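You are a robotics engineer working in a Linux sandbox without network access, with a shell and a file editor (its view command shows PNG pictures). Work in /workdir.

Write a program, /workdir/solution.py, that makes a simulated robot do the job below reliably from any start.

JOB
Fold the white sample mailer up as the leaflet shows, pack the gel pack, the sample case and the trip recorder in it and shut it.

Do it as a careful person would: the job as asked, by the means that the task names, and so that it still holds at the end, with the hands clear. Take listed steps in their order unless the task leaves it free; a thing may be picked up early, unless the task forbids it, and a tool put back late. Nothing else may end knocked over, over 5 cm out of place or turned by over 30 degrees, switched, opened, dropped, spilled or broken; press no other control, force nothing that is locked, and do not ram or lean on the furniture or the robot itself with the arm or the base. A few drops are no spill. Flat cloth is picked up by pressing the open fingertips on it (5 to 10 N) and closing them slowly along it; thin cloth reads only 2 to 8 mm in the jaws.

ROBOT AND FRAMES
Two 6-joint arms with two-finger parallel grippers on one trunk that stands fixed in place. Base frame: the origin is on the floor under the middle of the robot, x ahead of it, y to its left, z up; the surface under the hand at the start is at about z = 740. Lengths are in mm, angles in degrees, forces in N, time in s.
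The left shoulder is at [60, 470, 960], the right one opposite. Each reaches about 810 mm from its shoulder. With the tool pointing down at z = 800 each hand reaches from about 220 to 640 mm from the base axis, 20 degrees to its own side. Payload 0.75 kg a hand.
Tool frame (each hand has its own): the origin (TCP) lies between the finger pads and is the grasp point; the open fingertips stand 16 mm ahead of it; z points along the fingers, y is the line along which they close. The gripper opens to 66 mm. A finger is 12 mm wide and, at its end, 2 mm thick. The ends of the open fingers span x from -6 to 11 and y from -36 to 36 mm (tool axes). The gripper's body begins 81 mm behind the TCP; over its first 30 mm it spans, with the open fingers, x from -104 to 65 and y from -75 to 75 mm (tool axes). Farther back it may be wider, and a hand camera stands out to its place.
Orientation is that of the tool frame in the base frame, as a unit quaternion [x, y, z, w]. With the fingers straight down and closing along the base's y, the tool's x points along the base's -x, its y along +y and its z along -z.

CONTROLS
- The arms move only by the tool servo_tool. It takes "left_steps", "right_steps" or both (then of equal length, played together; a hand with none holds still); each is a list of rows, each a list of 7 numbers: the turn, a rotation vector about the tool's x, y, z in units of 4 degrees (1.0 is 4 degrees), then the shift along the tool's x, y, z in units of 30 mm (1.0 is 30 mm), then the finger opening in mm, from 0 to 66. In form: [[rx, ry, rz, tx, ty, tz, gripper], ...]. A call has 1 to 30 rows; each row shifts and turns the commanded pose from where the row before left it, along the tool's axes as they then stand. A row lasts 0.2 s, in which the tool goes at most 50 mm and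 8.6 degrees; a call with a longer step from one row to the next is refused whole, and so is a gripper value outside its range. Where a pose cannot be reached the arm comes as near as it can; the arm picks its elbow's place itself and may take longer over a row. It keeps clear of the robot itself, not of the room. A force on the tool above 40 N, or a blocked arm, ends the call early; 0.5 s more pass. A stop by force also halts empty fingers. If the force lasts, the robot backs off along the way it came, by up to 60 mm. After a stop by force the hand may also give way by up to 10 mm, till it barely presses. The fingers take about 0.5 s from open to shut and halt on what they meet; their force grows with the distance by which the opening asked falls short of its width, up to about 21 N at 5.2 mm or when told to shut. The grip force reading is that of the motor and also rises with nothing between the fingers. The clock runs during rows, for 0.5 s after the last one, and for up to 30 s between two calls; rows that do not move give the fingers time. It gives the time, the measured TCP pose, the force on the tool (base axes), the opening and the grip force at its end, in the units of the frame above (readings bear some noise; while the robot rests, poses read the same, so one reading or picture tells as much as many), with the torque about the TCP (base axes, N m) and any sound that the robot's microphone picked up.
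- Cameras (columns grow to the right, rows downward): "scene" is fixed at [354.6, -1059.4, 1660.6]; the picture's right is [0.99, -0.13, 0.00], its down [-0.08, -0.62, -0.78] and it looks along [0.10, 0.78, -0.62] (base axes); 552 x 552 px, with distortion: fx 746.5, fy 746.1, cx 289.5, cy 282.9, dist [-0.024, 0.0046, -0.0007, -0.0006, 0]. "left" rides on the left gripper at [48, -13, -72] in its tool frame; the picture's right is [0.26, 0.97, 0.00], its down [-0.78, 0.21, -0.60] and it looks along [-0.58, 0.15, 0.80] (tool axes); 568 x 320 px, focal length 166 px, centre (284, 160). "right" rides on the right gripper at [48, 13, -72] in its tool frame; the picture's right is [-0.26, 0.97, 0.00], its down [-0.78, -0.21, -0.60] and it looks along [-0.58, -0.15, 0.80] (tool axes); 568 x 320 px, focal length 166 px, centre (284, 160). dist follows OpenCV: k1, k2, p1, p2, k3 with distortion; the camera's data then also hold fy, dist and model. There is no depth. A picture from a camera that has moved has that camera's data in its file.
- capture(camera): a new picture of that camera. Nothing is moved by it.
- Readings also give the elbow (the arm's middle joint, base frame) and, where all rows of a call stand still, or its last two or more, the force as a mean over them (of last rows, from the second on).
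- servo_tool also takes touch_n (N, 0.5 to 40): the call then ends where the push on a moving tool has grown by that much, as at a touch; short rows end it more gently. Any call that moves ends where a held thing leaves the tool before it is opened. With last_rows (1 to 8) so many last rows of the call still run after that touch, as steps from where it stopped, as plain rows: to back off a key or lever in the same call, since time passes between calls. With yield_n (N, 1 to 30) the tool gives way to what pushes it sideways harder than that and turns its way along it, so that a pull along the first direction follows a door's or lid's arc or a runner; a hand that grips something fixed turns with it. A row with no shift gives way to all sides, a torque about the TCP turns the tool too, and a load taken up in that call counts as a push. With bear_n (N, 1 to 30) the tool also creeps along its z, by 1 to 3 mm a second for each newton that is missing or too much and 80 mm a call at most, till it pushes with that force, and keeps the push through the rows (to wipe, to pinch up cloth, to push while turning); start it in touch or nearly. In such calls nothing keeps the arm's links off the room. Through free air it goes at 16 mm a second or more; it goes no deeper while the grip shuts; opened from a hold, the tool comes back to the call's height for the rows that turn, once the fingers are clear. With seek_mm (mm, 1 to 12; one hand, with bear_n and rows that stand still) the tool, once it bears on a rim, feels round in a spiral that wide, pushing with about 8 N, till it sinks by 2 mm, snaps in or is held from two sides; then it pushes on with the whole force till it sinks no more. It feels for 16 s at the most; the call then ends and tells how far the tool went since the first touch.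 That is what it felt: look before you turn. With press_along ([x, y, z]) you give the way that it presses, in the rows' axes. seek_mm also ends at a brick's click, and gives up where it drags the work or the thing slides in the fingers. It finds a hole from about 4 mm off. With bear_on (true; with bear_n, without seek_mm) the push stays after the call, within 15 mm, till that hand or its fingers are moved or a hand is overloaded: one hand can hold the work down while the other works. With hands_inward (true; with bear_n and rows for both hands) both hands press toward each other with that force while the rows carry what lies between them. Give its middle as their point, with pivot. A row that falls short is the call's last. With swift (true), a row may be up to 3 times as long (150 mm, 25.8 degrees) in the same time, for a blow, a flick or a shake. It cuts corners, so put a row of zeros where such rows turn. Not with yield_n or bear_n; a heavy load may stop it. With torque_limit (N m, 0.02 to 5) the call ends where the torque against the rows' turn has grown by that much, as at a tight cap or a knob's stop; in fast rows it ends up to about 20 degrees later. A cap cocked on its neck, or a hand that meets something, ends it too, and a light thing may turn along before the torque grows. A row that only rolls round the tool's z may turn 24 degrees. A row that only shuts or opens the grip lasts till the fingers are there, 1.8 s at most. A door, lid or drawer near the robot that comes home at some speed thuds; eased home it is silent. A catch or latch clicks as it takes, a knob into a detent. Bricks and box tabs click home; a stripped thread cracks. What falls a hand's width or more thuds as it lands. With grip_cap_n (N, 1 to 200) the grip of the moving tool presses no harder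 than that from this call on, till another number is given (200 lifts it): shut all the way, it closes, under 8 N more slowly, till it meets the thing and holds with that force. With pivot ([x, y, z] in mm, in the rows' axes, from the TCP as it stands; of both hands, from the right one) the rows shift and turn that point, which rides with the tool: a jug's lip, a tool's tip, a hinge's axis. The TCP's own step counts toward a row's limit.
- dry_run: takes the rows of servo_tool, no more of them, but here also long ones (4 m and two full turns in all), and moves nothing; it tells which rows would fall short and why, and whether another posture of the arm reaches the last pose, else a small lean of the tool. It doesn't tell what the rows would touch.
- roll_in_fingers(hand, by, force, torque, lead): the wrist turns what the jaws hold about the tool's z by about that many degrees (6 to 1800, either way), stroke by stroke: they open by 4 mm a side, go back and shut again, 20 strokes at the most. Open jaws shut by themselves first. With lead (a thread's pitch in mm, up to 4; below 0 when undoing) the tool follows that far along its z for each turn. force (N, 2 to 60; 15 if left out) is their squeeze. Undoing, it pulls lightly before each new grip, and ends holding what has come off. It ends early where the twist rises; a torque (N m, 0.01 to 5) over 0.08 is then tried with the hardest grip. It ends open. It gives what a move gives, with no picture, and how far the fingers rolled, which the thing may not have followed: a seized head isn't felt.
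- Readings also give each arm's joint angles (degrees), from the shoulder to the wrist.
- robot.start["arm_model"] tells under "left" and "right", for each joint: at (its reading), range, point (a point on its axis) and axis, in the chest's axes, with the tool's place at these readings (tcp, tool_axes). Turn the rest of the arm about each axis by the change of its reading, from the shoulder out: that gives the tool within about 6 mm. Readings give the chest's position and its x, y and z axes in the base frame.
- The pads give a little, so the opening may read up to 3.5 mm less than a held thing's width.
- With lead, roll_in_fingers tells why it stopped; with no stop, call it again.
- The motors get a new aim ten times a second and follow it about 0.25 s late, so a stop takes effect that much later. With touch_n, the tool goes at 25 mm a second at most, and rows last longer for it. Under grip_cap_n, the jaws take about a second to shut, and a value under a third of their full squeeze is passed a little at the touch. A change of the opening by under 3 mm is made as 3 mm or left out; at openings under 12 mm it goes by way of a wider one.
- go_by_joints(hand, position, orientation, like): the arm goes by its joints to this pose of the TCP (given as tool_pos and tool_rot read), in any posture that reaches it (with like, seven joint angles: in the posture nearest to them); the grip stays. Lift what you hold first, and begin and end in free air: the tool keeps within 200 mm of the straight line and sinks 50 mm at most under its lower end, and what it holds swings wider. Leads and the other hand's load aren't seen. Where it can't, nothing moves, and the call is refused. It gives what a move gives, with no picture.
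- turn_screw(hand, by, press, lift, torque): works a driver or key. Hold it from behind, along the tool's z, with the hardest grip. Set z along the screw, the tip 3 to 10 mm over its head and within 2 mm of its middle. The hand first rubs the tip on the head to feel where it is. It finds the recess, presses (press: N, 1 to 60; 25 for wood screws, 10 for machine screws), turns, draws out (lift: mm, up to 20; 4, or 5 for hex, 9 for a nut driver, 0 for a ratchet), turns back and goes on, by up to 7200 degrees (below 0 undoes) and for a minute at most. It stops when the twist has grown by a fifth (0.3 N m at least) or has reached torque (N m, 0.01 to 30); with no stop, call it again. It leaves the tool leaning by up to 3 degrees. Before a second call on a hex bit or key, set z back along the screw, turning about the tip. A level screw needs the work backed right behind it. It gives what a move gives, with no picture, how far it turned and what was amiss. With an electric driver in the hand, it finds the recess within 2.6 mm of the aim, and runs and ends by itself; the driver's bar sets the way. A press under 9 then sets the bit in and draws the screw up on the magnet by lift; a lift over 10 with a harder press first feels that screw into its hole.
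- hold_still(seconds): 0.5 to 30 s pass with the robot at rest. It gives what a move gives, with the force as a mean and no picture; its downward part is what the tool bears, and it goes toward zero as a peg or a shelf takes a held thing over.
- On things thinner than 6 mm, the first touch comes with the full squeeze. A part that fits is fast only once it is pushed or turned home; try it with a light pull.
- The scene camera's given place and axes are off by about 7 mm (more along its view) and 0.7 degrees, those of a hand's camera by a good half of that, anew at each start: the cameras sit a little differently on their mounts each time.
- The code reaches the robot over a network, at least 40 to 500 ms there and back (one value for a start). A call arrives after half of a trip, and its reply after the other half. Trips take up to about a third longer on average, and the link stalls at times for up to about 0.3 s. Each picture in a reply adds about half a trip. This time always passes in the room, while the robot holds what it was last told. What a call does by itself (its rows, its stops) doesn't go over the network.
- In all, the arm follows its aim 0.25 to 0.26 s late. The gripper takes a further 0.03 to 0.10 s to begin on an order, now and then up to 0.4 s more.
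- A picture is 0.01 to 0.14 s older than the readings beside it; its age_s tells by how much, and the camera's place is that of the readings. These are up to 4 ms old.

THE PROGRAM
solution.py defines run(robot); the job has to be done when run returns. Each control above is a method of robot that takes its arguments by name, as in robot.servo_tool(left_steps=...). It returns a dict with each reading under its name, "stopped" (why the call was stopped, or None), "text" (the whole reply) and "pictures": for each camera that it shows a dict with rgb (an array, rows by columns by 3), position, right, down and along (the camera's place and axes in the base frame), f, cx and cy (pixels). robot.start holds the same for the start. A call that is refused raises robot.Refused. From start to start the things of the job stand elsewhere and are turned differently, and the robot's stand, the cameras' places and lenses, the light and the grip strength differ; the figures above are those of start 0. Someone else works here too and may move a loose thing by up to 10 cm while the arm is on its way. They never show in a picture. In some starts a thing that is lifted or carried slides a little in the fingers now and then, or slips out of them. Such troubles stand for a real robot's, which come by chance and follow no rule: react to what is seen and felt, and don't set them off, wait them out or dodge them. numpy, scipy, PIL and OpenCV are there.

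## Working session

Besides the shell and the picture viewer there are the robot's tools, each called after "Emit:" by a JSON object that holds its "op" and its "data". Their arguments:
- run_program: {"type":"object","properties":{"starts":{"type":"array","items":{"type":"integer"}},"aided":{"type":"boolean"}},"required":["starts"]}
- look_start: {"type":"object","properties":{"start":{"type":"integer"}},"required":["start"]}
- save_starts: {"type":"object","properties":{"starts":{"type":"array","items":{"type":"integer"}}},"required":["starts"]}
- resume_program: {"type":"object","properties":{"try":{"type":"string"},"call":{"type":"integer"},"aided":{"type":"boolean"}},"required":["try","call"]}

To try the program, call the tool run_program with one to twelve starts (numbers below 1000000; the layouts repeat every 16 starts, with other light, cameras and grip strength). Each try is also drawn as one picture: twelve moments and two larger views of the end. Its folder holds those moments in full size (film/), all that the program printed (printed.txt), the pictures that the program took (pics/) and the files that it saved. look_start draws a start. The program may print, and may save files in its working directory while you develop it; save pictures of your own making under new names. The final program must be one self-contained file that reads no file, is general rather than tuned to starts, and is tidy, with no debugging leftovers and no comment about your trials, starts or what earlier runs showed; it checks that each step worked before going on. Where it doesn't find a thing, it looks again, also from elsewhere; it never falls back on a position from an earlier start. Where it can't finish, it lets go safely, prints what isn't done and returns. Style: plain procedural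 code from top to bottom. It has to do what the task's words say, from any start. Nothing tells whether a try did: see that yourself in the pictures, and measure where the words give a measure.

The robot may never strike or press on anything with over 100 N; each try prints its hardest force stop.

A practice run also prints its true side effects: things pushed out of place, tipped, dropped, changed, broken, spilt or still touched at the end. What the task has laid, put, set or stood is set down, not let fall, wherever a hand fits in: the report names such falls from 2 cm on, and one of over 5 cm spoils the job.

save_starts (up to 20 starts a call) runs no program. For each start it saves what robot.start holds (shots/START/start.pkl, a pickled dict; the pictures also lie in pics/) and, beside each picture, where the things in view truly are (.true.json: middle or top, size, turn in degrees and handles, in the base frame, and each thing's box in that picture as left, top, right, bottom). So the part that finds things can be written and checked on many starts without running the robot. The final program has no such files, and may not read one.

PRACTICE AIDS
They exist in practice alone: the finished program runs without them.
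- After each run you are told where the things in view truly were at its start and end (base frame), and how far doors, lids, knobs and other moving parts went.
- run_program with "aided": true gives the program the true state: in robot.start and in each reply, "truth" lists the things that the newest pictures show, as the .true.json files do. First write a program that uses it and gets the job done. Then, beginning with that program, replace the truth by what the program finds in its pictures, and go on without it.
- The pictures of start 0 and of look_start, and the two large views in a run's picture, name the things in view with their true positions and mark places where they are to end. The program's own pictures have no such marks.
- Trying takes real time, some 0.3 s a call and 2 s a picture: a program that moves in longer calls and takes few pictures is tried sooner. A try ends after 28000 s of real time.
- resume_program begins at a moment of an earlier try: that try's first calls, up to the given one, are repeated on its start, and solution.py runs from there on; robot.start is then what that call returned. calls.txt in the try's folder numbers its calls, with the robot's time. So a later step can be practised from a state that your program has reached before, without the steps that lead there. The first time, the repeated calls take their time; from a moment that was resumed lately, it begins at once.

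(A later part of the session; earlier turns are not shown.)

```bash
cd /workdir; cat src/c_steps.py
```

```text
# ---------------------------------------------------------------- looking

TIP = np.array([4, 0, 16.0])        # between the fingertips, in the tool's frame
MIDDLE = np.array([0, 44, 0.0])     # of the flat blank


def pointing(hand, target, distance, tilt, swing=0, roll=0):
    """A pose that points at target, leaning away from the hand's own shoulder."""
    way = heading(target - shoulder(hand)) + SIDE[hand] * swing
    along = level(way) * sin(tilt) - EZ * cos(tilt)
    return pose(axes(along, level(way + 90)) @ turn(EZ, SIDE[hand] * roll), target - along * distance)


def viewing(hand, target, distance, tilt=30, swing=0):
    """A pose that points at target: with about that tilt, and as the arm's reach allows."""
    least = np.interp(np.linalg.norm((target - shoulder(hand))[:2]), [480, 700], [0, 30])
    most = np.degrees(np.arcsin(np.clip((target[0] - 250) / distance, 0.1, 0.7)))
    poses = [pointing(hand, target, distance, max(min(tilt, most), least) + more, swing) for more in (0, -10, 10, -20, 20)]
    return next((T for T in poses if posture_for(hand, T) is not None), aim(hand))


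def park(*hands):
    goals = {hand: pointing(hand, np.array([400, SIDE[hand] * 250, TABLE]), 200, 25, -10, -90) for hand in hands}
    goals = {hand: T for hand, T in goals.items() if np.linalg.norm(difference(aim(hand), T)) > 10}
    if goals:
        travel(goals, {hand: 66 for hand in goals})


def unsettle(mm, degrees):
    """Allows for the mailer having shifted by so much."""
    at = AT['mailer']
    S['P'][at, at] += np.square([mm, mm, degrees])


def calibrate():
    """Finds the blank, and learns from pictures of it where the hands truly are."""
    pictures = S['robot'].start['pictures']
    for hand in HANDS:
        find_fingers(view_of(hand, pictures[hand]))
    believe('mailer', [400, 0, 0], SPREAD[AT['mailer']])
    found = locate(view_of('scene', pictures['scene']), (210, 180))
    park(*HANDS)
    if not (found or locate(take('scene'), (210, 180))):
        survey('left')
        park('left')
    for hand in HANDS:
        area = (45, 8)
        for nearer, *stance in ((0, 220, 25, 0, 0), (60, 130, 10, 0, -70), (50, 120, 45, -40, -90), (60, 120, 20, 20, 60)):
            middle = apply(mailer(), MIDDLE)
            T = pointing(hand, middle + nearer * level(heading(shoulder(hand) - middle)), *stance)
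            if posture_for(hand, T) is not None:
                travel({hand: T})
                view = take(hand)
                if locate(view, area, least=0.55) or locate_afresh(view):
                    area = None
        park(hand)


def locate_afresh(view, panels=()):
    """Finds the mailer in a view wherever it may have got to."""
    known = S['P'].copy()
    unsettle(100, 40)
    if locate(view, (110, 32), panels, 0.55) or locate(view, (180, 180), panels, 0.45):
        return True
    S['P'] = known
    return False


def survey(hand, *panels, target=MIDDLE, distance=200, tilt=30):
    """Looks where the mailer lies and how these of its panels stand, from elsewhere if need be."""
    unsettle(3, 1.5)
    for stance in ((distance, tilt, 0), (distance + 40, 35, -25), (distance + 60, 20, 20)):
        travel({hand: viewing(hand, apply(mailer(), target), *stance)}, {hand: 66})
        view = take(hand)
        if locate(view, None, panels, 0.6) or locate_afresh(view, panels):
            return
    if not locate_afresh(take('scene'), panels):
        raise Trouble('the mailer is not to be seen')


# ---------------------------------------------------------------- holding and sliding the mailer

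def pressing(hand, point):
    """The pose in which the shut fingertips touch point, leaning toward their own shoulder."""
    tilt = np.interp(np.linalg.norm((point - shoulder(hand))[:2]), [400, 520, 600, 670, 720], [12, 25, 30, 34, 45])
    R = pointing(hand, point, 0, tilt, -10, -90)[:3, :3]
    return placed(R, point, TIP + 2 * np.sign(-R[2, 1]) * EY)


def press_down(goals, newtons):
    """Brings the shut fingertips over their goals, sets them down and presses."""
    travel({hand: shifted(T, 70 * EZ) for hand, T in goals.items()}, {hand: 0 for hand in goals})
    heights, forces = [52, 34, 18, 8, 4, 1, 0, 0, 0], newtons * np.array([0, 0, 0, 0, 0, 0.1, 0.4, 0.7, 1])
    drive({hand: plan_for(hand, [shifted(T, z * EZ) for z in heights], np.outer(-forces, EZ))
           for hand, T in goals.items()})


def let_up(*hands, by=80):
    """Eases off what the hands press with and lifts them straight up."""
    heights = np.r_[0, 0, 3, np.arange(10, by, 20), by]
    drive({hand: plan_for(hand, [shifted(where(hand), z * EZ) for z in heights],
                          np.outer(np.arange(len(heights)) == 0, S[hand]['force'] / 2)) for hand in hands})


def dragging(hand, track, newtons):
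    """Plans the way of fingertips that press on something and draw it along a track."""
    pull = [newtons / 2 * unit(b - a) for a, b in zip(track, track[1:])] + [np.zeros(3)]
    return plan_for(hand, [pressing(hand, p) for p in [*track[1:], track[-1]]], np.array(pull) - newtons * EZ)


def slide_stroke(shift, swing):
    """With a fingertip of each hand on the flat blank, shifts its middle and turns it about that.

    The fingers slip a little, least of all on the small outer panels, so they press there and go farther.
    """
    B, near = mailer(), np.clip(S['room'] - 375, 266, 320)
    shares = np.linspace(0, 1, int(np.linalg.norm(shift) / 10 + abs(swing) / 3.5) + 3)
    places = [placed(turn(EZ, 1.3 * swing * k) @ B[:3, :3], apply(B, MIDDLE) + 1.1 * shift * k, MIDDLE) for k in shares]
    spots = [(s * x, y, CARD) for s in (1, -1) for x, y in ((112, -80), (113, 0), (112, 78), (104, 160), (45, 219), (50, -126))]

    def awkward(hand, track):
        return np.max(np.maximum(np.linalg.norm((track - shoulder(hand))[:, :2], axis=1), 480)
                      + 4 * np.maximum(near - track[:, 0], 0))

    ways = [np.array([apply(P, spot) for P in places]) for spot in spots]
    tracks = min(({'left': a, 'right': b} for a in ways for b in ways if np.min((a - b)[:, 1]) > 130),
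                 key=lambda pair: sum(awkward(*item) ** 4 for item in pair.items()))
    press_down({hand: pressing(hand, track[0]) for hand, track in tracks.items()}, 6)
    drive({hand: dragging(hand, track, 6) for hand, track in tracks.items()})
    dbg('stroke', shift, round(swing), [apply(inverse(B), t[0])[:2] for t in tracks.values()], [t[[0, -1], :2].ravel() for t in tracks.values()], tbox())  #D
    let_up(*HANDS, by=70)
    moved = placed(turn(EZ, swing) @ B[:3, :3], apply(B, MIDDLE) + shift, MIDDLE)
    believe('mailer', [*moved[:2, 3], heading(moved[:3, 0])], [30, 30, 15])


def way_to(goal):
    """The shift of the mailer's middle and the turn that bring it to goal."""
    return apply(goal, MIDDLE) - apply(mailer(), MIDDLE), wrap(heading(goal[:3, 0]) - heading(mailer()[:3, 0]))


def lay_blank(goal):
    """Slides and turns the flat blank until it lies at goal."""
    for _ in range(12):
        survey('left')
        shift, swing = way_to(goal)
        if np.linalg.norm(shift) < 10 and abs(swing) < 5:
            return
        park(*HANDS)
        shift -= 18 * EX * (abs(swing) > 52 and S['room'] < 680)
        slide_stroke(shift, 0 if np.linalg.norm(shift) > 70 else swing / np.ceil(abs(swing) / 52 + 0.01))
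        park('right')
    raise Trouble('the blank does not slide to where it can be folded')


# ---------------------------------------------------------------- one hand holds, the other works

def hold(hand, spot):
    """Presses the mailer to the table at this spot of it."""
    S['hold'] = 20
    press_down({hand: pressing(hand, apply(mailer(), [*spot, CARD]))}, S['hold'])
    sh(hand, TIP, 'hold')  #D


def hold_and_look(hand, spot, target, *panels):
    """The other hand holds the mailer at spot; this one looks at target, where it is going to work."""
    other = OTHER[hand]
    for _ in range(3):
        park(*HANDS)
        hold(other, spot)
        survey(hand, *panels, target=target, distance=135)
        if np.linalg.norm(where(other, TIP) - apply(mailer(), [*spot, CARD])) < 12:
            return
        let_up(other)
    raise Trouble('the mailer does not keep still')


def wait(seconds):
    S['reply'] = listen(S['robot'].hold_still(seconds=seconds))


def braced(hand, plan, rest=2, lead=1, share=0.8):
    """Plays one hand's plan while the other one bears against it."""
    other = OTHER[hand]
    forces = [-share * force * [1, 1, 0] - S['hold'] * EZ for _, force, _ in plan]
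    return drive({hand: plan, other: [(S[other]['q'], force, S[other]['gap']) for force in forces]}, rest, lead)


def work(hand, poses, forces=(0, 0, 0), gap=None, rest=2):
    return braced(hand, plan_for(hand, poses, forces, gap), rest)


# ---------------------------------------------------------------- folding a lying panel

SPREAD_GAP = 28
CREASE_TORQUE = 260     # N mm


def crease_frame(panel, along=0):
    """A frame on the panel's crease, so far along it: x points out over the flat panel, z up. And the panel's width."""
    _, point, axis, outline = PANELS[panel]
    if panel == 'front wall':
        outline = [p for p in PANELS['inner wall'][3] if abs(p[0]) > 68]
    out = np.array([-axis[1], axis[0], 0.0])
    origin = np.array([*point, CARD / 2]) + along * np.abs([*axis, 0])
    width = max((np.array([*p, 0]) - origin) @ out for p in outline)
    return mailer() @ pose(np.column_stack([out, np.cross(EZ, out), EZ]), origin), width


def folding(hand, C, u, z, lean, gap=SPREAD_GAP):
    """The pose in which the lower fingertip's inner edge lies u out from the crease and z over it."""
    R = C[:3, :3] @ axes([-cos(lean), 0, -sin(lean)], SIDE[hand] * np.array([sin(lean), 0, -cos(lean)]))
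    return placed(R, apply(C, [u, 0, z]), lower_tip(R, gap))


def lower_tip(R, gap=SPREAD_GAP):
    return TIP - np.sign(R[2, 1]) * gap / 2 * EY


def touch_edge(hand, C, width, under, push, lean):
    """Sets the fingertip on the table and swings it, by the waist alone, against the panel's edge."""
    out, T = C[:3, 0], folding(hand, C, width - under, -1.5, lean)
    q = plan_for(hand, line(aim(hand), T))[-1][0]
    sweep = forward(hand, q)[1][:3, 0]
    sweep, waist = sweep / (sweep @ -out), np.eye(6)[0] / (sweep @ -out)
    landing = true_pose(hand, q - waist * (under + 3.5))
    way = line(aim(hand), shifted(landing, 16 * EZ)) + [shifted(landing, z * EZ) for z in (9, 4, 1, 0, 0, 0)]
    work(hand, way, np.outer([0] * (len(way) - 1) + [-2], EZ), SPREAD_GAP)
    u, _, z = apply(inverse(C), where(hand, lower_tip(T)))
    q, short = joints_for(hand, shifted(landing, max(z + 1.5, 0) * EZ), S[hand]['q']), u - width + under
    plan = [(q + waist * short * a, 6 * b * unit(sweep) - EZ, SPREAD_GAP) for a, b in ((0.5, 0), (1, 0.3), (1, 1))]
    plan += [(q + waist * short, -out * push * b - 0.3 * push * EZ, SPREAD_GAP) for b in (0.6, 0.8, 1)]
    braced(hand, plan, rest=0, lead=0)
    sh(hand, lower_tip(T), 'push', C)  #D


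def break_crease(hand, C, width, angle):
    """Swings the panel's edge up by friction, so that a finger fits under it afterward. Returns whether it held."""
    out, lift = C[:3, 0], CREASE_TORQUE / width
    push = max(1.5 * lift + 1, 7)
    touch_edge(hand, C, width, 1, push, 74)
    up, on = EZ * cos(angle / 2) - out * sin(angle / 2), lower_tip(aim(hand))
    start, force = where(hand, on), lift * up - push * (out * cos(angle / 2) + EZ * sin(angle / 2))
    rise = short = width * sin(angle)
    for _ in range(4):
        shares = np.linspace(0, 1, int(short / width * 15) + 2)
        work(hand, [shifted(aim(hand), short * k * up) for k in shares],
             [S[hand]['force'] + min(2 * k, 1) * (force - S[hand]['force']) for k in shares], rest=0)
        sh(hand, on, 'lift', C)  #D
        short = rise - (where(hand, on) - start) @ up
        held = S['reply'][hand + '_grip_force'] > 1.2
        if short < 0.08 * width or not held:
            break
    T = where(hand)
    work(hand, [shifted(T, d * out - z * up) for d, z in ((0, 0), (0, 4), (5, 4), (10, 4), (16, 4))],
         np.outer([0.6, 0.2, 0, 0, 0], force))
    return held


def fold_over(hand, C, width, start, end):
    """Gets the fingertip under the panel's edge and carries the panel over its crease."""
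    out = C[:3, 0]
    angles = np.r_[2, 6, np.linspace(11, end, int(end / 7.5))]
    radii = width - np.interp(angles + start, [0, 40], [4, 9])
    torques = CREASE_TORQUE * np.clip((angles + 20 - start) / 32, 0, 1) * np.interp(angles, [end - 40, end], [0.75, 0.5])
    poses = [folding(hand, C, r * cos(a) + 1.5 * sin(a), r * sin(a) - 1.5 * cos(a), 50) for a, r in zip(angles, radii)]
    forces = np.array([torque / r * (EZ * cos(a) - out * sin(a))
                       - np.interp(a + 3 * start, [10, 50], [160 / width, 0]) * (out * cos(a) + EZ * sin(a))
                       for a, r, torque in zip(angles, radii, torques)])
    if start < 15:
        touch_edge(hand, C, width, 4, 7, 50)
    else:
        work(hand, line(aim(hand), folding(hand, C, width + 8, 4, 50), 12))
    for part in (slice(0, 7), slice(7, None)):
        work(hand, poses[part], forces[part], rest=0)
        sh(hand, lower_tip(poses[0]), 'arc%d' % angles[part][-1], C)  #D
    force = forces[-1]
    for _ in range(5):
        u, _, z = apply(inverse(C), where(hand, lower_tip(poses[0])))
        short = np.radians(wrap(end - heading([u, z]))) * radii[-1] - 2.8
        if short < 0.7 or np.linalg.norm(force) > 20:
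            break
        force = force + min(short, 4) * unit(force)
        work(hand, poses[-1:], force, rest=0)
        sh(hand, lower_tip(poses[0]), 'more%.1f' % short, C)  #D
    wait(6)
    sh(hand, lower_tip(poses[0]), 'held', C)  #D
    low = level(end / 2 - 8)[:2]
    back = [T for T, a in zip(poses, angles) if a > end / 2 - 8][::-2]
    spots = low * (width - 9), low * (width + 2), low * (width + 15), low * (width + 15) + 20
    back += [folding(hand, C, *spot, 50) for spot in spots]
    work(hand, poses[-1:] + back, np.outer(np.arange(len(back) + 1) == 0, force / 2))
    sh(hand, tag='off')  #D


def fold_panel(hand, panel, along, spot, end, rest, least):
    """Bends a lying panel as far as end, so that it springs back to about rest and no less than least.

    The other hand holds the mailer at spot, and still does so afterward.
    """
    crease = apply(inverse(mailer()) @ crease_frame(panel, along)[0], [0, 0, 0])
    ears = [name for name in CREASES if PANELS[name][0] == panel and name.endswith('ear')]
    hold_and_look(hand, spot, crease, *([panel] if angle_of(panel) > 5 else []))
    loose = False
    for _ in range(8):
        (C, width), start = crease_frame(panel, along), angle_of(panel)
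        if start > least:
            break
        travel({hand: folding(hand, C, width + 10, 70, 74)}, {hand: SPREAD_GAP})
        if start < 10 and not loose:
            loose = break_crease(hand, C, width, 25 if width < 60 else 38)
            believe(panel, 10, 20)
        else:
            fold_over(hand, C, width, start, end)
< truncated lines 316-729 >
...14), 41, 7, 5, 1)):
        braced(other, plan_for(other, [horn(u, z) for u in places], push * Y - down * EZ), rest=0, share=share)
        sh(other, TIP, 'horn %.1f' % S['reply'][other + '_finger_gap'])  #D
    hooked, half, low = [(S[other]['q'], -4 * EZ, HORN_GAP)], (85, 75, 54, 66), (85, 83, 54, 66)
    drive({hand: lowering((90, 66, 54, 62), half, 7), other: hooked}, rest=0)
    sh(hand, TIP, 'press')  #D
    for newtons in (7, 10, 13, 17, 21):
        drive({hand: lowering(half if newtons == 7 else low, low, newtons), other: hooked}, rest=0)
        sh(hand, TIP, 'press%d' % newtons)  #D
        sh(other, TIP, 'press')  #D
        if where(hand)[2, 3] < aim(hand)[2, 3] - 5:
            break
    way = [shifted(where(other), z * EZ - d * Y) for z, d in ((0, 0), (4, 1), (8, 3), (13, 5), (18, 8), (24, 13), (29, 24), (32, 40))]
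    drive({hand: lowering(low, low, np.clip(newtons, 10, 13)), other: plan_for(other, way)})
    sh(hand, TIP, 'captured')  #D
    drive({hand: lowering(low, (90, 91, 60, 62), 8)})
    sh(hand, TIP, 'shut')  #D
    wait(5)
    let_up(hand)
    let_up(other)


def shows_contents(view):
    """Whether the colour of the sample case or of the trip recorder shows about the mailer."""
    for name in ('sample case', 'trip recorder'):
        for loop in patches(view, name, THINGS[name]['shades'][1]):
            place = apply(inverse(mailer()), under_pixel(view, loop.mean(0), 22)[0])
            if cv2.contourArea(loop) > 150 and np.abs(place[:2]).max() < 150:
                return True
    return False


def lid_stays_down(hand):
    """Looks whether the lid has sprung open, and where the mailer is now."""
    park(OTHER[hand])
    travel({hand: viewing(hand, apply(mailer(), UNDER_LID), 180)}, {hand: 66})
    sprung = shows_contents(take(hand))
    for panel, angle in zip(('back wall', 'lid', 'flap'), (50, 41, 55) if sprung else (87.5, 94, 84)):
        believe(panel, angle, 5 if sprung else 3)
    unsettle(20, 5)
    survey(hand, target=UNDER_LID, distance=180)
    return not sprung


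def press_lid_home(hand):
    """Presses on the front of the lid. Returns whether that went down level with the walls."""
    T = pressing(hand, apply(mailer(), [0, -26, 42]))
    travel({hand: shifted(T, 75 * EZ)}, {hand: 0})
    for z in (45, 25, 18, 12, 6, 1):
        move(hand, shifted(T, z * EZ), np.interp(z, [12, 25], [-12, 0]) * EZ, step=7)
        sh(hand, TIP, 'home')  #D
        if where(hand)[2, 3] > aim(hand)[2, 3] + 4:
            break
    wait(5)
    home = where(hand)[2, 3] < T[2, 3] + 5
    let_up(hand)
    return home


def shut(hand):
    other = OTHER[hand]
    for _ in range(4):
        if angle_of('lid') < 70:
            park(hand)
            set_straight(other)
            lower_lid(hand, other)
            tuck_flap(hand, other)
        if lid_stays_down(other) and press_lid_home(other) and lid_stays_down(other):
            return park(other)
    raise Trouble('the lid does not stay shut')


# ---------------------------------------------------------------- moving the things

def hand_for(point):
    return 'left' if point[1] > 0 else 'right'


def look_at(target, distance=200, tilt=25, swing=0):
    hand = hand_for(target)
    park(OTHER[hand])
    travel({hand: viewing(hand, target, distance, tilt, swing)}, {hand: 66})
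    return take(hand)


def find_thing(name):
    """Looks for a thing where it was last seen, then all over the table. Returns its pose."""
    places = [(400, 300), (570, 300), (330, 400), (430, 60)]
    looks = [(np.array([x, SIDE[hand] * y, TABLE]), 250) for x, y in places for hand in HANDS]
    if S['things'][name] is not None:
        last = S['things'][name][:3, 3]
        looks = [(last, 190), (last, 220, 40, -30)] + sorted(looks, key=lambda look: np.linalg.norm(look[0] - last))
    for look in looks:
        place = spot_thing(look_at(*look), name)
        if place is not None:
            S['things'][name] = place
            return place
    raise Trouble(f'the {name} is not to be seen')


def reaches(hand, T):
    """Whether the hand comes to T and over it, with some room to spare."""
    away = 8 * level(heading(T[:3, 3] - shoulder(hand)))
    return strain(hand, [shifted(T, 60 * EZ + away), shifted(T, away)]) < 160


def clears_leaflet(T):
    """Whether the hand's body keeps short of the leaning leaflet, as the thing that it grips at T does."""
    x, _, z = apply(T, [(-122, 24, -104), (-122, -24, -104), (67, 0, -62), (0, 80, -72), (0, -80, -72)]).T
    return np.max(x - 0.45 * (z - TABLE)) < max(S['room'] - 5, T[0, 3] + 45)


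def choose_grip(hand, name, place, goal, suits):
    """A grip across the thing's width, in its own frame, and the goal pose that goes with it; or None."""
    height = THINGS[name]['size'][2]
    for tilt in (0, 10, -10, 18, -18):
        for flip in (0, 180):
            grip = placed(turn(EZ, flip) @ turn(EY, tilt) @ axes(-EZ, EY), [0, 0, max(height - 13, 7)], TIP)
            for end in (goal, goal @ pose(turn(EZ, 180), 0)):
                if suits(end @ grip) and clears_leaflet(place @ grip) and all(reaches(hand, T @ grip) for T in (place, end)):
                    return grip, end
    return None


def draw_nearer(hand, name, place):
    """Presses on the near end of a thing that lies too far off, and draws it toward the shoulder."""
    length, _, height = THINGS[name]['size']
    ends = apply(place, [[s * (length / 2 - 11), 0, height] for s in (1, -1)])
    start = min(ends, key=lambda p: np.linalg.norm(p - shoulder(hand)))
    track = start + np.outer(np.linspace(0, 80, 9), level(heading(shoulder(hand) - start)))
    press_down({hand: pressing(hand, start)}, 4)
    sh(hand, TIP, 'on thing', np.eye(4))  #D
    drive({hand: dragging(hand, track, 4)})
    sh(hand, TIP, 'drawn', np.eye(4))  #D
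    let_up(hand)
    S['things'][name] = shifted(place, track[-1] - start)


def holds(hand, name):
    return S[hand]['gap'] == 0 and abs(S['reply'][hand + '_finger_gap'] + 1.5 - THINGS[name]['size'][1]) < 5


def pick(hand, name, T):
    """Checks from above that the thing still lies at the grip T, then takes it. Returns whether it is held."""
    place = S['things'][name]
    travel({hand: shifted(T, 60 * EZ)}, {hand: 66})
    seen = spot_thing(take(hand), name)
    if seen is None:
        return False
    S['things'][name] = seen = seen @ pose(turn(EZ, 180 * (seen[:3, 0] @ place[:3, 0] < 0)), 0)
    shift, swing = np.linalg.norm(difference(place, seen).reshape(2, 3), axis=1)
    T = seen @ inverse(place) @ T
    if shift > 20 or swing > 20 or posture_for(hand, T) is None:
        return False
    follow(hand, line(aim(hand), shifted(T, 35 * EZ), 14) + line(shifted(T, 35 * EZ), T, 12))
    sh(hand, TIP, 'down', seen)  #D
    follow(hand, [T] * 2, gap=0)
    sh(hand, TIP, 'picked %.1f' % S['reply'][hand + '_finger_gap'], seen)  #D
    S[hand]['taken'] = name, T
    if holds(hand, name):
        follow(hand, [shifted(T, z * EZ) for z in (5, 15, 30)])
    if not holds(hand, name):
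        let_go(hand, 66)
    return holds(hand, name)


def grip_as_seen(hand, name, grip):
    """The grip as it is now, after whatever the thing has slid in the fingers."""
    view = take(hand)
    tool = true_pose(hand, view['q'])
    place, corners = tool @ inverse(grip), corners_of(name)
    outline = project(view, apply(inverse(camera_pose(view)) @ place, corners))
    found = [(place, 0.6)]
    for saturation in THINGS[name]['shades']:
        loops = [loop for loop in patches(view, name, saturation)
                 if np.all((loop.mean(0) > outline.min(0)) & (loop.mean(0) < outline.max(0)))]
        found += [fit_thing(view, name, np.vstack(loops), place, [0, 2, 4])] if loops else []
    seen = max(found, key=lambda result: result[1])[0]
    dbg('in hand', difference(place, seen), [round(float(q), 2) for _, q in found], TRUE.get(name, {}).get('tilt'))  #D
    return inverse(shifted(seen, (place - seen)[2, 3] * EZ)) @ tool


def put(hand, name, T):
    """Sets the held thing down at the grip T and lets go of it."""
    follow(hand, line(aim(hand), shifted(T, 8 * EZ), 14) + [shifted(T, z * EZ) for z in (4, 1, 0)])
    follow(hand, [T], -2 * EZ)
    sh(hand, TIP, 'put')  #D
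    follow(hand, [T] * 3, gap=THINGS[name]['size'][1] + 5)
    follow(hand, [shifted(T, -d * T[:3, 2]) for d in (5, 15, 30, 50, 70)])


def set_aside(name):
    """Lays the thing near its hand's shoulder, clear of the room that the folding takes."""
    for _ in range(8):
        place = find_thing(name)
        hand, others = hand_for(place[:3, 3]), [T for n, T in S['things'].items() if n != name and T is not None]
        spots = [np.array([x, SIDE[hand] * 445, TABLE]) for x in (380, 480, 575)]
        spots = [p for p in spots if all(np.linalg.norm(p - T[:3, 3]) > 90 for T in others)] or spots
        goal = pose(turn(EZ, 90), min(spots, key=lambda p: np.linalg.norm(p - place[:3, 3])))
        if np.linalg.norm(goal[:3, 3] - place[:3, 3]) < 30:
            return
        choice = choose_grip(hand, name, place, goal, lambda T: True)
        if choice is None:
            draw_nearer(hand, name, place)
        elif pick(hand, name, place @ choice[0]):
            grip, goal = choice
            move(hand, shifted(aim(hand), 10 * EZ))
            travel({hand: shifted(goal @ grip, 40 * EZ)})
            if holds(hand, name):
                put(hand, name, goal @ grip_as_seen(hand, name, grip))
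                S['things'][name] = goal
    raise Trouble(f'the {name} does not get out of the way')


def clear_table():
    view = take('scene')
    S['room'] = leaflet_foot(view) or leaflet_foot(look_at(np.array([600, 0, TABLE]))) or S['room']
    dbg('room', S['room'])  #D
    for name in THINGS:
        S['things'][name] = spot_thing(view, name)
    for name in THINGS:
        if S['things'][name] is None:
            find_thing(name)
    for name in sorted(THINGS, key=lambda name: -abs(S['things'][name][1, 3])):
        set_aside(name)
    park(*HANDS)


def clears_lid(T):
    """Whether the hand's body, at this pose in the mailer, keeps clear of the open lid."""
    camera_behind, lean = T[:3, 0] @ mailer()[:3, 1] > 0, -T[:3, 2] @ mailer()[:3, 1]
    return -0.35 < lean < (0.2 if camera_behind else -0.1)


def lies_inside(name, place):
    X, Y, _ = apply(inverse(mailer()) @ place, corners_of(name)).T
    return np.abs(X).max() < 90 and Y.min() > -52 and Y.max() < 58


def pack(name):
    length = THINGS[name]['size'][0]
    for _ in range(6):
        place = find_thing(name)
        if lies_inside(name, place):
            return
        hand = hand_for(place[:3, 3])
        survey(hand, target=[0, 0, 0], distance=250, tilt=15)
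        goal = mailer() @ pose(turn(EZ, 90), [THINGS[name]['place'], 45 - length / 2, CARD])
        choice = choose_grip(hand, name, place, goal, clears_lid)
        if choice is None:
            draw_nearer(hand, name, place)
        elif pick(hand, name, place @ choice[0]):
            grip, goal = choice
            T = goal @ grip
            over = shifted(T, 58 * EZ)
            if hand == 'left':
                way = level(heading(T[:3, 3] - shoulder(hand)))
                over = pose(turn(np.cross(way, EZ), 12) @ T[:3, :3], T[:3, 3] + 185 * EZ)
            move(hand, shifted(aim(hand), (over[2, 3] - aim(hand)[2, 3]) * EZ), step=30)
            travel({hand: over})
            move(hand, shifted(T, 55 * EZ), step=25)
            if holds(hand, name):
                put(hand, name, goal @ grip_as_seen(hand, name, grip))
                S['things'][name] = goal
            seen = spot_thing(take(hand), name)
            move(hand, over, step=30)
            if seen is not None and lies_inside(name, seen):
                return
    raise Trouble(f'the {name} does not get into the mailer')


# ---------------------------------------------------------------- the job

CROSSWISE = pose(np.eye(3), [420, -45, TABLE])      # the front wall for the right hand, the lid for the left


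def lengthwise():
    """The lid away from the robot and short of the leaflet: a side for each hand."""
    return pose(turn(EZ, -90), [np.clip(S['room'] - 252, 368, 400), 0, TABLE])


def free_hands():
    """Sets down what a hand carries where it took it, lets go of the mailer and parks."""
    for hand in HANDS:
        S[hand]['q'], S[hand]['force'] = read_joints(hand), np.zeros(3)
        if S[hand]['taken'] and holds(hand, S[hand]['taken'][0]):
            name, T = S[hand]['taken']
            move(hand, shifted(aim(hand), 50 * EZ))
            travel({hand: shifted(T, 60 * EZ)})
            put(hand, name, T)
        elif where(hand, TIP)[2] < TABLE + 135:
            let_go(hand, min(S['reply'][hand + '_finger_gap'] + 12, 66))
    park(*HANDS)


def attempt(step, *arguments):
    """Does a step of the job. Where that goes wrong, frees the hands and begins it again."""
    for tries_left in (2, 1, 0):
        try:
            return step(*arguments)
        except (Trouble, S['robot'].Refused) as trouble:
            print(f'Trouble: {trouble}.')
            dbg('TROUBLE', trouble)  #D
            free_hands()
            if not tries_left:
                raise


def fold_sides():
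    attempt(lay_blank, lengthwise())
    mark('laid')  #D
    for hand in HANDS:
        attempt(fold_panel, hand, hand + ' side', 0, (35 * SIDE[hand], 0), 150, 86, 81)
        let_up(OTHER[hand])


def fold_ears():
    for ear, x, y in ((' front ear', 65, 140), (' back ear', 72, -80)):
        for hand in HANDS:
            attempt(fold_ear, hand, hand + ear, (x * SIDE[hand], y))


def fold_front():
    attempt(bring_to, CROSSWISE)
    for panel in FRONT[1:]:
        believe(panel, 1, 2)
    attempt(roll_front, 'right')


def fold_wings_and_flap():
    for wing, s in (('left wing', -1), ('right wing', 1)):
        attempt(fold_on_lid, 'left', wing, (27 * s, -12), (111 * s, 166), -90 - 26 * s, {wing: 154}, 88, 78)
    attempt(fold_on_lid, 'left', 'flap', (-12, 20), (-20, 214), -75, {'flap': 95, 'back wall': 33}, 53, 40)
    park('left')
    steer('right', 0)
    let_go('right')


def run(robot):
    begin(robot)
    undone = ['fold the mailer', *(f'pack the {name}' for name in THINGS), 'shut the mailer']
    try:
        attempt(calibrate)
        mark('cal')  #D
        attempt(clear_table)
        mark('clear')  #D
        fold_sides()
        mark('sides')  #D
        fold_ears()
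        mark('ears')  #D
        fold_front()
        mark('rolled')  #D
        attempt(raise_back, 'left')
        mark('open')  #D
        fold_wings_and_flap()
        mark('flap')  #D
        undone.pop(0)
        for name in THINGS:
            attempt(pack, name)
            mark(name.split()[0])  #D
            undone.pop(0)
        attempt(shut, 'left')
        mark('shut')  #D
        print('The mailer is folded, packed and shut.')
    except (Trouble, robot.Refused) as trouble:
        print(f'Given up because {trouble}. Not done: {", ".join(undone)}.')
```

```bash
cd /workdir; sed -n 312,540p src/c_steps.py
```

```text
            loose = break_crease(hand, C, width, 25 if width < 60 else 38)
            believe(panel, 10, 20)
        else:
            fold_over(hand, C, width, start, end)
            believe(panel, rest, 30)
            for ear in ears:
                believe(ear, -18, 12)
            loose, end = False, end + 3 * (start > least - 20)
        if rest > 70:
            survey(hand, panel, *ears, target=crease, distance=135)
        else:
            survey(hand, panel, target=crease + 45 * unit(crease), distance=150, tilt=5)
    if angle_of(panel) <= least:
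        raise Trouble(f'the {panel} does not stay folded')


# ---------------------------------------------------------------- bending a panel that stands free

def strain(hand, poses):
    """How far the wrist rolls from its middle on the way through the poses."""
    q, worst = posture_for(hand, poses[0]), 0
    for T in poses:
        q = None if q is None else joints_for(hand, T, q)
        worst = max(worst, 999 if q is None else abs(q[5]))
    return worst


def bent(angles):
    """The estimate, with some creases at other angles."""
    x = S['x'].copy()
    for panel, angle in angles.items():
        x[AT[panel]] = angle
    return x


def sweep(panel, grip, start, end):
    """The poses of a hand that grips a panel while creases go from some angles to others."""
    start, end = bent(start), bent(end)
    states = np.linspace(start, end, int(np.abs(end - start).max() / 7.5) + 2)
    return [mailer() @ panel_poses(x)[panel] @ grip for x in states]


def grip_on(hand, panel, spot, way, far):
    """The grip at spot with the fingers along way, both as on the flat blank, that lets the wrist follow to the angles far."""
    grips = [placed(axes(level(way), sign * EZ), [*spot, CARD / 2], TIP) for sign in (1, -1)]
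    dbg('bend', panel, [round(strain(hand, sweep(panel, G, {}, far))) for G in grips])  #D
    return min(grips, key=lambda G: strain(hand, sweep(panel, G, {}, far)))


def draw_off(hand):
    work(hand, [shifted(aim(hand), -d * aim(hand)[:3, 2]) for d in (0, 0, 0, 10, 30, 50, 70)], gap=20)
    sh(hand, TIP, 'off')  #D


def take_hold(hand, T, gap):
    """Goes along its fingers to the grip T and shuts them. Returns whether they have card between them."""
    travel({hand: shifted(T, -55 * T[:3, 2])}, {hand: gap})
    work(hand, line(aim(hand), T, 12))
    work(hand, [T], gap=0)
    sh(hand, TIP, 'gripped %.1f' % S['reply'][hand + '_finger_gap'])  #D
    if S['reply'][hand + '_finger_gap'] > CARD / 3:
        return True
    draw_off(hand)
    return False


def bend(hand, panel, grip, start, far, rest, newtons=0):
    """Leads the gripped panel to the angles far, holds it there, and lets go of it at the angles rest."""
    there = sweep(panel, grip, start, far)[1:]
    work(hand, there, [newtons * grip[2, 1] * T[:3, 1] for T in there])
    wait(6)
    sh(hand, TIP, 'bent')  #D
    work(hand, sweep(panel, grip, far, rest))
    draw_off(hand)


def twist_ear(hand, ear, end):
    """Takes the ear of a standing side from above and turns it inward: as far as end, or part way if the wrist runs out."""
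    side, (_, y), _, outline = PANELS[ear]
    corner = np.array([PANELS[side][1][0], y, 0])
    s, e, _ = np.sign(corner)
    lean = np.interp(np.linalg.norm((apply(mailer(), corner) - shoulder(hand))[:2]), [525, 555], [0, 12])
    spot, way = (114.5 * s, e * (max(abs(p[1]) for p in outline) - 11)), heading([-s * cos(lean), e * sin(lean)])
    for end in (end, 60):
        grip = grip_on(hand, ear, spot, way, {ear: end})
        poses = sweep(ear, grip, {}, {ear: end})
        if strain(hand, poses) < 168:
            break
    if take_hold(hand, poses[0], 28):
        bend(hand, ear, grip, {}, {ear: end}, {ear: 0.56 * end})
    believe(ear, 0.56 * end, 30)


def fold_ear(hand, ear, spot):
    side, (_, y), _, _ = PANELS[ear]
    target, end = [PANELS[side][1][0], y, 0], 146
    hold_and_look(hand, spot, target, ear)
    for _ in range(4):
        twist_ear(hand, ear, end)
        survey(hand, ear, target=target, distance=135)
        if angle_of(ear) > 68:
            return let_up(OTHER[hand])
        end += 8 * (angle_of(ear) > 40)
    raise Trouble(f'the {ear} does not stay folded')


# ---------------------------------------------------------------- moving the half-folded mailer

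def carry_by_side(hand, side, goal):
    """Takes a standing side from above, and sets the mailer down at goal."""
    s, T = np.sign(PANELS[side][1][0]), panel_poses(S['x'])[side]
    up, B, (shift, swing) = s * T[:3, 0], mailer(), way_to(goal)
    shares = np.linspace(0, 1, int(max(abs(swing) / 5, np.linalg.norm(shift) / 12, 2)) + 1)
    places = [placed(turn(EZ, swing * k) @ B[:3, :3], apply(B, MIDDLE) + shift * k, MIDDLE) for k in shares]
    grips = [placed(axes(-up, sign * T[:3, 2]), apply(T, [s * (91.5 + 15), 10, CARD / 2]), TIP) for sign in (1, -1)]
    grip = min(grips, key=lambda G: strain(hand, [P @ G for P in places]))
    travel({hand: shifted(B @ grip, 55 * B[:3, :3] @ up)}, {hand: 28})
    move(hand, B @ grip, step=12)
    follow(hand, [B @ grip], gap=0)
    sh(hand, TIP, 'grip')  #D
    follow(hand, [shifted(P @ grip, 2 * EZ) for P in places] + [goal @ grip])
    sh(hand, TIP, 'carried')  #D
    moved = where(hand) @ inverse(grip)
    follow(hand, [shifted(goal @ grip, z * goal[:3, :3] @ up) for z in (0, 0, 0, 10, 30, 55, 80)], gap=24)
    believe('mailer', [*moved[:2, 3], heading(moved[:3, 0])], [6, 6, 4])


def bring_to(goal):
    """Carries the mailer by its left side until it lies at goal."""
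    park('right')
    for _ in range(4):
        survey('left')
        shift, swing = way_to(goal)
        if np.linalg.norm(shift) < 11 and abs(swing) < 4:
            return
        carry_by_side('left', 'left side', goal)
    raise Trouble('the mailer does not get to where it can be folded')


# ---------------------------------------------------------------- rolling the front wall

FRONT = ('front wall', 'wall top', 'inner wall')


def between(keys, step):
    """Rows that lead through the keys in even steps."""
    keys = np.array(keys, float)
    marks = np.r_[0, np.cumsum(np.maximum(np.abs(np.diff(keys, axis=0)).sum(1) / step, 1))]
    return np.array([np.interp(np.linspace(0, marks[-1], int(marks[-1]) + 1), marks, column) for column in keys.T]).T


def on_inner_wall(front, top, inner):
    """A spot on the inner wall's outside, near its edge: so far out from the front wall's crease and so far over it."""
    angle = front + top + inner
    return (43 * level(front) + 7 * level(front + top) + 27.4 * level(angle) + 2.5 * level(angle - 90))[:2]


def rolling(hand, C, spot, lean, gap):
    """The pose in which the far finger's tip is at spot, out from a crease and over it."""
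    R = folding(hand, C, 0, 0, lean)[:3, :3]
    return placed(R, apply(C, [spot[0], 0, spot[1]]), TIP - np.sign(R[:, 1] @ C[:3, 0]) * (gap / 2 + 1) * EY)


def curl_front(hand, C):
    """Raises the front wall against the sides and lays the inner wall over the ears."""
    poses, forces, gaps = [], [], []
    for front, top, inner in between([[25, 1, 1], [88, 7, 3], [90, 14, 12], [90, 88, 10]], 7):
        angle, push = front + top + inner, np.interp(front + top, [40, 95, 104], [0, 3.3, 8])
        gaps.append(np.interp(angle, [55, 100, 165, 188], [0, 56, 56, 44]))
        poses.append(rolling(hand, C, on_inner_wall(front, top, inner), 54, gaps[-1]))
        forces.append(push * (cos(angle) * EZ - sin(angle) * C[:3, 0]))
    travel({hand: shifted(poses[0], 35 * C[:3, 0] + 50 * EZ)}, {hand: 0})
    work(hand, line(aim(hand), shifted(poses[0], 30 * C[:3, 0] + 10 * EZ)))
    work(hand, line(aim(hand), poses[0], 8))
    for i in range(0, len(poses), 4):
        work(hand, poses[i:i + 4], forces[i:i + 4], gaps[i:i + 4], rest=0)
        sh(hand, TIP, 'curl')  #D
        if where(hand)[2, 3] > aim(hand)[2, 3] + 8:
            raise Trouble('the front wall does not curl over')


def turn_inner_wall_down(hand, C):
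    """The far finger turns the inner wall down while the near one backs the front wall."""
    poses, forces, gaps = [], [], []
    for front, top, inner, lean in between([[90, 88, 10, 54], [90, 90, 10, 98], [90, 90, 52, 98]], 7):
        spot = on_inner_wall(front, top, inner)
        gaps.append(np.interp(lean, [60, 90], [44, np.interp(inner, [28, 45], [7, 2.5]) - spot[0]]))
        poses.append(rolling(hand, C, spot, lean, gaps[-1]))
        forces.append(3 * cos(front + top + inner) * EZ)
    for i in range(0, len(poses), 7):
        follow(hand, poses[i:i + 7], forces[i:i + 7], gaps[i:i + 7])
        sh(hand, TIP, 'tuck %.1f' % S['reply'][hand + '_finger_gap'])  #D


def squeeze_inner_wall(hand, C):
    """Pinches the inner wall against the front wall. Returns whether the two came together."""
    for _ in range(4):
        follow(hand, [rolling(hand, C, (-24, z), 98, 25) for z in (20, 18, 16)], -8 * EZ, 25)
        sh(hand, TIP, 'press %.1f' % S['reply'][hand + '_finger_gap'])  #D
        follow(hand, [rolling(hand, C, (-24, 11), 98, 25)] * 2)
        follow(hand, [rolling(hand, C, (1 - gap, 11), 98, gap) for gap in (22, 19, 16, 12, 12)], gap=[20, 15, 8, 0, 0])
        sh(hand, TIP, 'pinch %.1f' % S['reply'][hand + '_finger_gap'])  #D
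        if S['reply'][hand + '_finger_gap'] < 12:
            break
        follow(hand, [rolling(hand, C, (-24, 22), 98, 25)] * 3, gap=25)
    for lean, down in ((94, 0), (90, 0), (95, 8), (100, 8)):
        follow(hand, line(aim(hand), rolling(hand, C, (-9, 13), lean, 10), 5, 2), -down * EZ)
        sh(hand, TIP, 'rock%d %.1f' % (lean, S['reply'][hand + '_finger_gap']))  #D
    together = S['reply'][hand + '_finger_gap'] < 12
    for gap in (9, 12, 15, 20, 30):
        follow(hand, [aim(hand)] * 3, -0.7 * max(20 - gap, 0) * EZ, gap)
    follow(hand, [shifted(aim(hand), z * EZ) for z in (10, 30, 50, 70)])
    sh(hand, TIP, 'off')  #D
    return together


def press_tabs_home(hand):
    """Presses on the rolled wall until both tabs have clicked into their slots."""
    for along in (0, 45, -45):
        T = rolling(hand, crease_frame('front wall', along)[0], (-7, 45), 90, 0)
        press_down({hand: T}, 10)
        follow(hand, [T] * 4, np.outer([-15, -20, -25, -25], EZ))
        sh(hand, TIP, 'tabs')  #D
        let_up(hand)
        if S['clicks'] >= 2:
            return


def roll_front(hand):
```

```bash
cd /workdir; sed -n 540,752p src/c_steps.py
```

```text
def roll_front(hand):
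    other = OTHER[hand]
    fold_panel(hand, 'front wall', 0, (0, 30), 86, 42, 30)
    mark('front')  #D
    C = crease_frame('front wall')[0]
    curl_front(hand, C)
    out_of_box = ((0, 0), (0, 0), (5, 0), (20, 10), (40, 25), (60, 50), (70, 80))
    follow(other, [shifted(where(other), z * EZ - d * C[:3, 0]) for z, d in out_of_box])
    hold(other, (0, 120))
    turn_inner_wall_down(hand, C)
    mark('down')  #D
    squeeze_inner_wall(hand, C)
    for panel in FRONT:
        believe(panel, 88, 4)
    for panel in CREASES:
        if panel.endswith(('side', 'front ear')):
            believe(panel, 88, 2)
    survey(hand, 'front wall', target=[0, -57, 0], distance=150)
    if angle_of('front wall') < 72:
        raise Trouble('the front wall does not stay rolled')
    press_tabs_home(hand)
    if S['clicks'] < 2:
        raise Trouble('the tabs do not click home')
    for panel in FRONT:
        believe(panel, 89.5, 0.1)
    let_up(other)


# ---------------------------------------------------------------- standing the lid up

def pinches_wall(hand):
    return S[hand]['gap'] == 0 and 5 < S['reply'][hand + '_finger_gap'] < 13


def pinch_front_wall(hand):
    park(OTHER[hand])
    survey(hand, target=[0, -57, 0], distance=150)
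    C = crease_frame('front wall', 35)[0]
    T = placed(folding(hand, C, 0, 0, 90)[:3, :3], apply(C, [-3.5, 0, 24]), TIP)
    travel({hand: shifted(T, 60 * EZ)}, {hand: 34})
    follow(hand, line(aim(hand), T, 15))
    follow(hand, [T] * 3, gap=0)
    sh(hand, TIP, 'pinch %.1f' % S['reply'][hand + '_finger_gap'])  #D
    if not pinches_wall(hand):
        raise Trouble('the fingers have missed the front wall')


def let_go(hand, gap=30):
    follow(hand, [where(hand)] * 4, gap=gap)
    follow(hand, [shifted(aim(hand), -d * aim(hand)[:3, 2]) for d in (10, 30, 50, 70)])


def steer(hand, yaw):
    """Slides the mailer to its place by its front wall and turns it to that yaw there. The hand keeps hold of it."""
    if not pinches_wall(hand):
        pinch_front_wall(hand)
    grip, S['hold'] = inverse(mailer()) @ where(hand), 4
    move(hand, pose(turn(EZ, yaw), CROSSWISE[:3, 3]) @ inverse(mailer()) @ aim(hand), step=10)
    moved = where(hand) @ inverse(grip)
    believe('mailer', [*moved[:2, 3], heading(moved[:3, 0])], [6, 6, 4])


def look_at_lid(hand, *panels):
    """Looks how the lid leans now, and how these panels stand on it."""
    believe('back wall', angle_of('back wall'), 30)
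    believe('lid', 3, 3)
    survey(hand, 'back wall', *panels, target=[-30, 110, 40], distance=230, tilt=25)


def tipped(degrees):
    """What tips the mailer forward over its front edge."""
    return twist(np.r_[0, 0, 0, degrees * mailer()[:3, 0]], apply(mailer(), [0, -58, 0]))


def raise_back(hand):
    """The other hand tips the mailer by its front wall, so that this one can take the lid by a wing and stand it up."""
    other, wing, far = OTHER[hand], 'left wing', {'back wall': 90, 'lid': 12}
    steer(other, -12)
    survey(hand, target=[-30, 100, 0], distance=200)
    for _ in range(3):
        start, grip = angle_of('back wall'), grip_on(hand, wing, (-108, 166), -82, far)
        tilts, backs = np.linspace(0, max(28 - start, 0), 9), np.linspace(max(start, 45), start, 9)
        holds = [tipped(a) @ aim(other) for a in tilts]
        grips = [tipped(a) @ sweep(wing, grip, {}, {'back wall': b})[-1] for a, b in zip(tilts, backs)]
        follow(other, holds)
        sh(other, TIP, 'tipped')  #D
        if take_hold(hand, grips[-1], 36):
            lift = 2.5 * grip[2, 1] * grips[0][:3, 1]
            drive({other: plan_for(other, holds[::-1]), hand: plan_for(hand, grips[::-1], lift)})
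            sh(hand, TIP, 'untipped')  #D
            bend(hand, wing, grip, {'back wall': backs[0]}, far, {'back wall': 47, 'lid': 5}, 2.5)
            believe('back wall', 47, 30)
        else:
            follow(other, holds[::-1])
        look_at_lid(hand)
        if angle_of('back wall') > 33:
            return
    raise Trouble('the back wall does not come up')


def fold_on_lid(hand, panel, yaws, spot, way, far, rest, least):
    """Bends a panel of the standing lid. The other hand turns the mailer to one yaw for that, and to another to show it."""
    for _ in range(3):
        steer(OTHER[hand], yaws[0])
        look_at_lid(hand)
        grip = grip_on(hand, panel, spot, way, far)
        if take_hold(hand, sweep(panel, grip, {}, {})[0], 36):
            bend(hand, panel, grip, {}, far, {panel: rest})
        believe(panel, rest, 30)
        park(hand)
        steer(OTHER[hand], yaws[1])
        look_at_lid(hand, panel)
        if angle_of(panel) > least:
            return
    raise Trouble(f'the {panel} does not stay folded')


# ---------------------------------------------------------------- shutting the lid

HORN_GAP = 15
UNDER_LID = (0, -20, 0)


def set_straight(hand):
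    """Looks at the mailer, and slides it back if it has strayed."""
    for _ in range(4):
        survey(hand, target=UNDER_LID, distance=180)
        if np.linalg.norm(mailer()[:3, 3] - CROSSWISE[:3, 3]) < 18 and abs(way_to(CROSSWISE)[1]) < 7:
            return
        steer(hand, 0)
        let_go(hand)
    raise Trouble('the mailer does not get to where it can be shut')


def on_lid(back, lid):
    """The middle of the lid's outside: so far out from the back wall's crease and so far over it."""
    return (43 * level(back) + 53 * level(back + lid) + 2.5 * level(back + lid - 90))[:2]


def get_behind_lid(hand, back, lid, lean, gap):
    C = crease_frame('back wall')[0]
    T = rolling(hand, C, on_lid(back, lid), lean, gap)
    behind = shifted(T, 60 * C[:3, 0])
    travel({hand: shifted(behind, 30 * EZ)}, {hand: gap})
    follow(hand, line(aim(hand), behind) + line(behind, T, 10))
    sh(hand, TIP, 'behind')  #D


def push_lid(hand, keys, newtons):
    """Leads the far fingertip along on the lid. Keys: the angles of back wall and lid, the hand's lean, its gap."""
    C, rows = crease_frame('back wall')[0], between(keys, 7)
    forces = [f * (cos(back + lid) * EZ - sin(back + lid) * C[:3, 0])
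              for (back, lid), f in zip(rows[:, :2], np.linspace(*newtons, len(rows)))]
    work(hand, [rolling(hand, C, on_lid(*row[:2]), *row[2:]) for row in rows], forces, rows[:, 3], rest=0)
    sh(hand, TIP, 'lid %d %d' % tuple(rows[-1, :2]))  #D


def lower_lid(hand, other, gap=62):
    """One open hand tips the lid over while a fingertip of the other one holds the front wall down."""
    Y, back, lid, S['hold'] = mailer()[:3, 1], angle_of('back wall'), angle_of('lid'), 20
    T = rolling(other, crease_frame('front wall')[0], (-5.5, 45.5), 38, HORN_GAP)
    travel({other: shifted(T, 50 * EZ - 20 * Y)}, {other: HORN_GAP})
    follow(other, [shifted(T, z * EZ) for z in (35, 20, 10, 5, 2, 0, 0, 0)], np.outer([0, 0, 0, 0, 2, 8, 14, 20], -EZ))
    sh(other, TIP, 'claw')  #D
    keys = [[back - 4, lid - 5, 42, gap], [88, max(lid, 10), 42, gap], [90, max(lid, 30), 42, gap], [90, 52, 45, gap]]
    get_behind_lid(hand, *keys[0])
    for i, newtons in enumerate(((1, 2.5), (2.5, 4), (4, 4))):
        push_lid(hand, keys[i:i + 2], newtons)
    way = [shifted(where(other), z * EZ - d * Y) for z, d in ((0, 0), (0, 0), (3, 2), (5, 12), (8, 25), (12, 40))]
    drive({hand: [(S[hand]['q'], -5 * EZ, gap)], other: plan_for(other, way, np.outer([-8, 0, 0, 0, 0, 0], EZ))})
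    sh(hand, TIP, 'alone')  #D


def tuck_flap(hand, other):
    """A finger of the other hand bends the flap in and hooks over the front wall, so that it guides it like a shoehorn."""
    Y, front, back = mailer()[:3, 1], crease_frame('front wall')[0], crease_frame('back wall')[0]

    def lowering(start, end, newtons):
        rows = np.linspace(start, end, 5)
        poses = [rolling(hand, back, on_lid(a, b), lean, gap) for a, b, lean, gap in rows]
        return plan_for(hand, poses, -newtons * EZ, end[3])

    def horn(u, z):
        return rolling(other, front, (u, z), 60, HORN_GAP)

    drive({hand: lowering((90, 52, 45, 62), (90, 66, 54, 62), 5), other: plan_for(other, line(aim(other), horn(30, 49), 10))})
    sh(other, TIP, 'ready')  #D
    S['hold'] = 5
    for places, z, push, down, share in (((24, 18, 12), 49, 1, 0, 0.5), ((8, 4), 50, 3, 0, 0.5), ((0, -3), 50, 4, 0, 0.5),
                                         ((-6, -9, -12, -12), 48.5, 9, 0, 1), ((-13, -13, -14), 41, 7, 5, 1)):
        braced(other, plan_for(other, [horn(u, z) for u in places], push * Y - down * EZ), rest=0, share=share)
        sh(other, TIP, 'horn %.1f' % S['reply'][other + '_finger_gap'])  #D
    hooked, half, low = [(S[other]['q'], -4 * EZ, HORN_GAP)], (85, 75, 54, 66), (85, 83, 54, 66)
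    drive({hand: lowering((90, 66, 54, 62), half, 7), other: hooked}, rest=0)
    sh(hand, TIP, 'press')  #D
    for newtons in (7, 10, 13, 17, 21):
        drive({hand: lowering(half if newtons == 7 else low, low, newtons), other: hooked}, rest=0)
        sh(hand, TIP, 'press%d' % newtons)  #D
        sh(other, TIP, 'press')  #D
        if where(hand)[2, 3] < aim(hand)[2, 3] - 5:
            break
    way = [shifted(where(other), z * EZ - d * Y) for z, d in ((0, 0), (4, 1), (8, 3), (13, 5), (18, 8), (24, 13), (29, 24), (32, 40))]
    drive({hand: lowering(low, low, np.clip(newtons, 10, 13)), other: plan_for(other, way)})
    sh(hand, TIP, 'captured')  #D
    drive({hand: lowering(low, (90, 91, 60, 62), 8)})
    sh(hand, TIP, 'shut')  #D
    wait(5)
    let_up(hand)
    let_up(other)


def shows_contents(view):
    """Whether the colour of the sample case or of the trip recorder shows about the mailer."""
```

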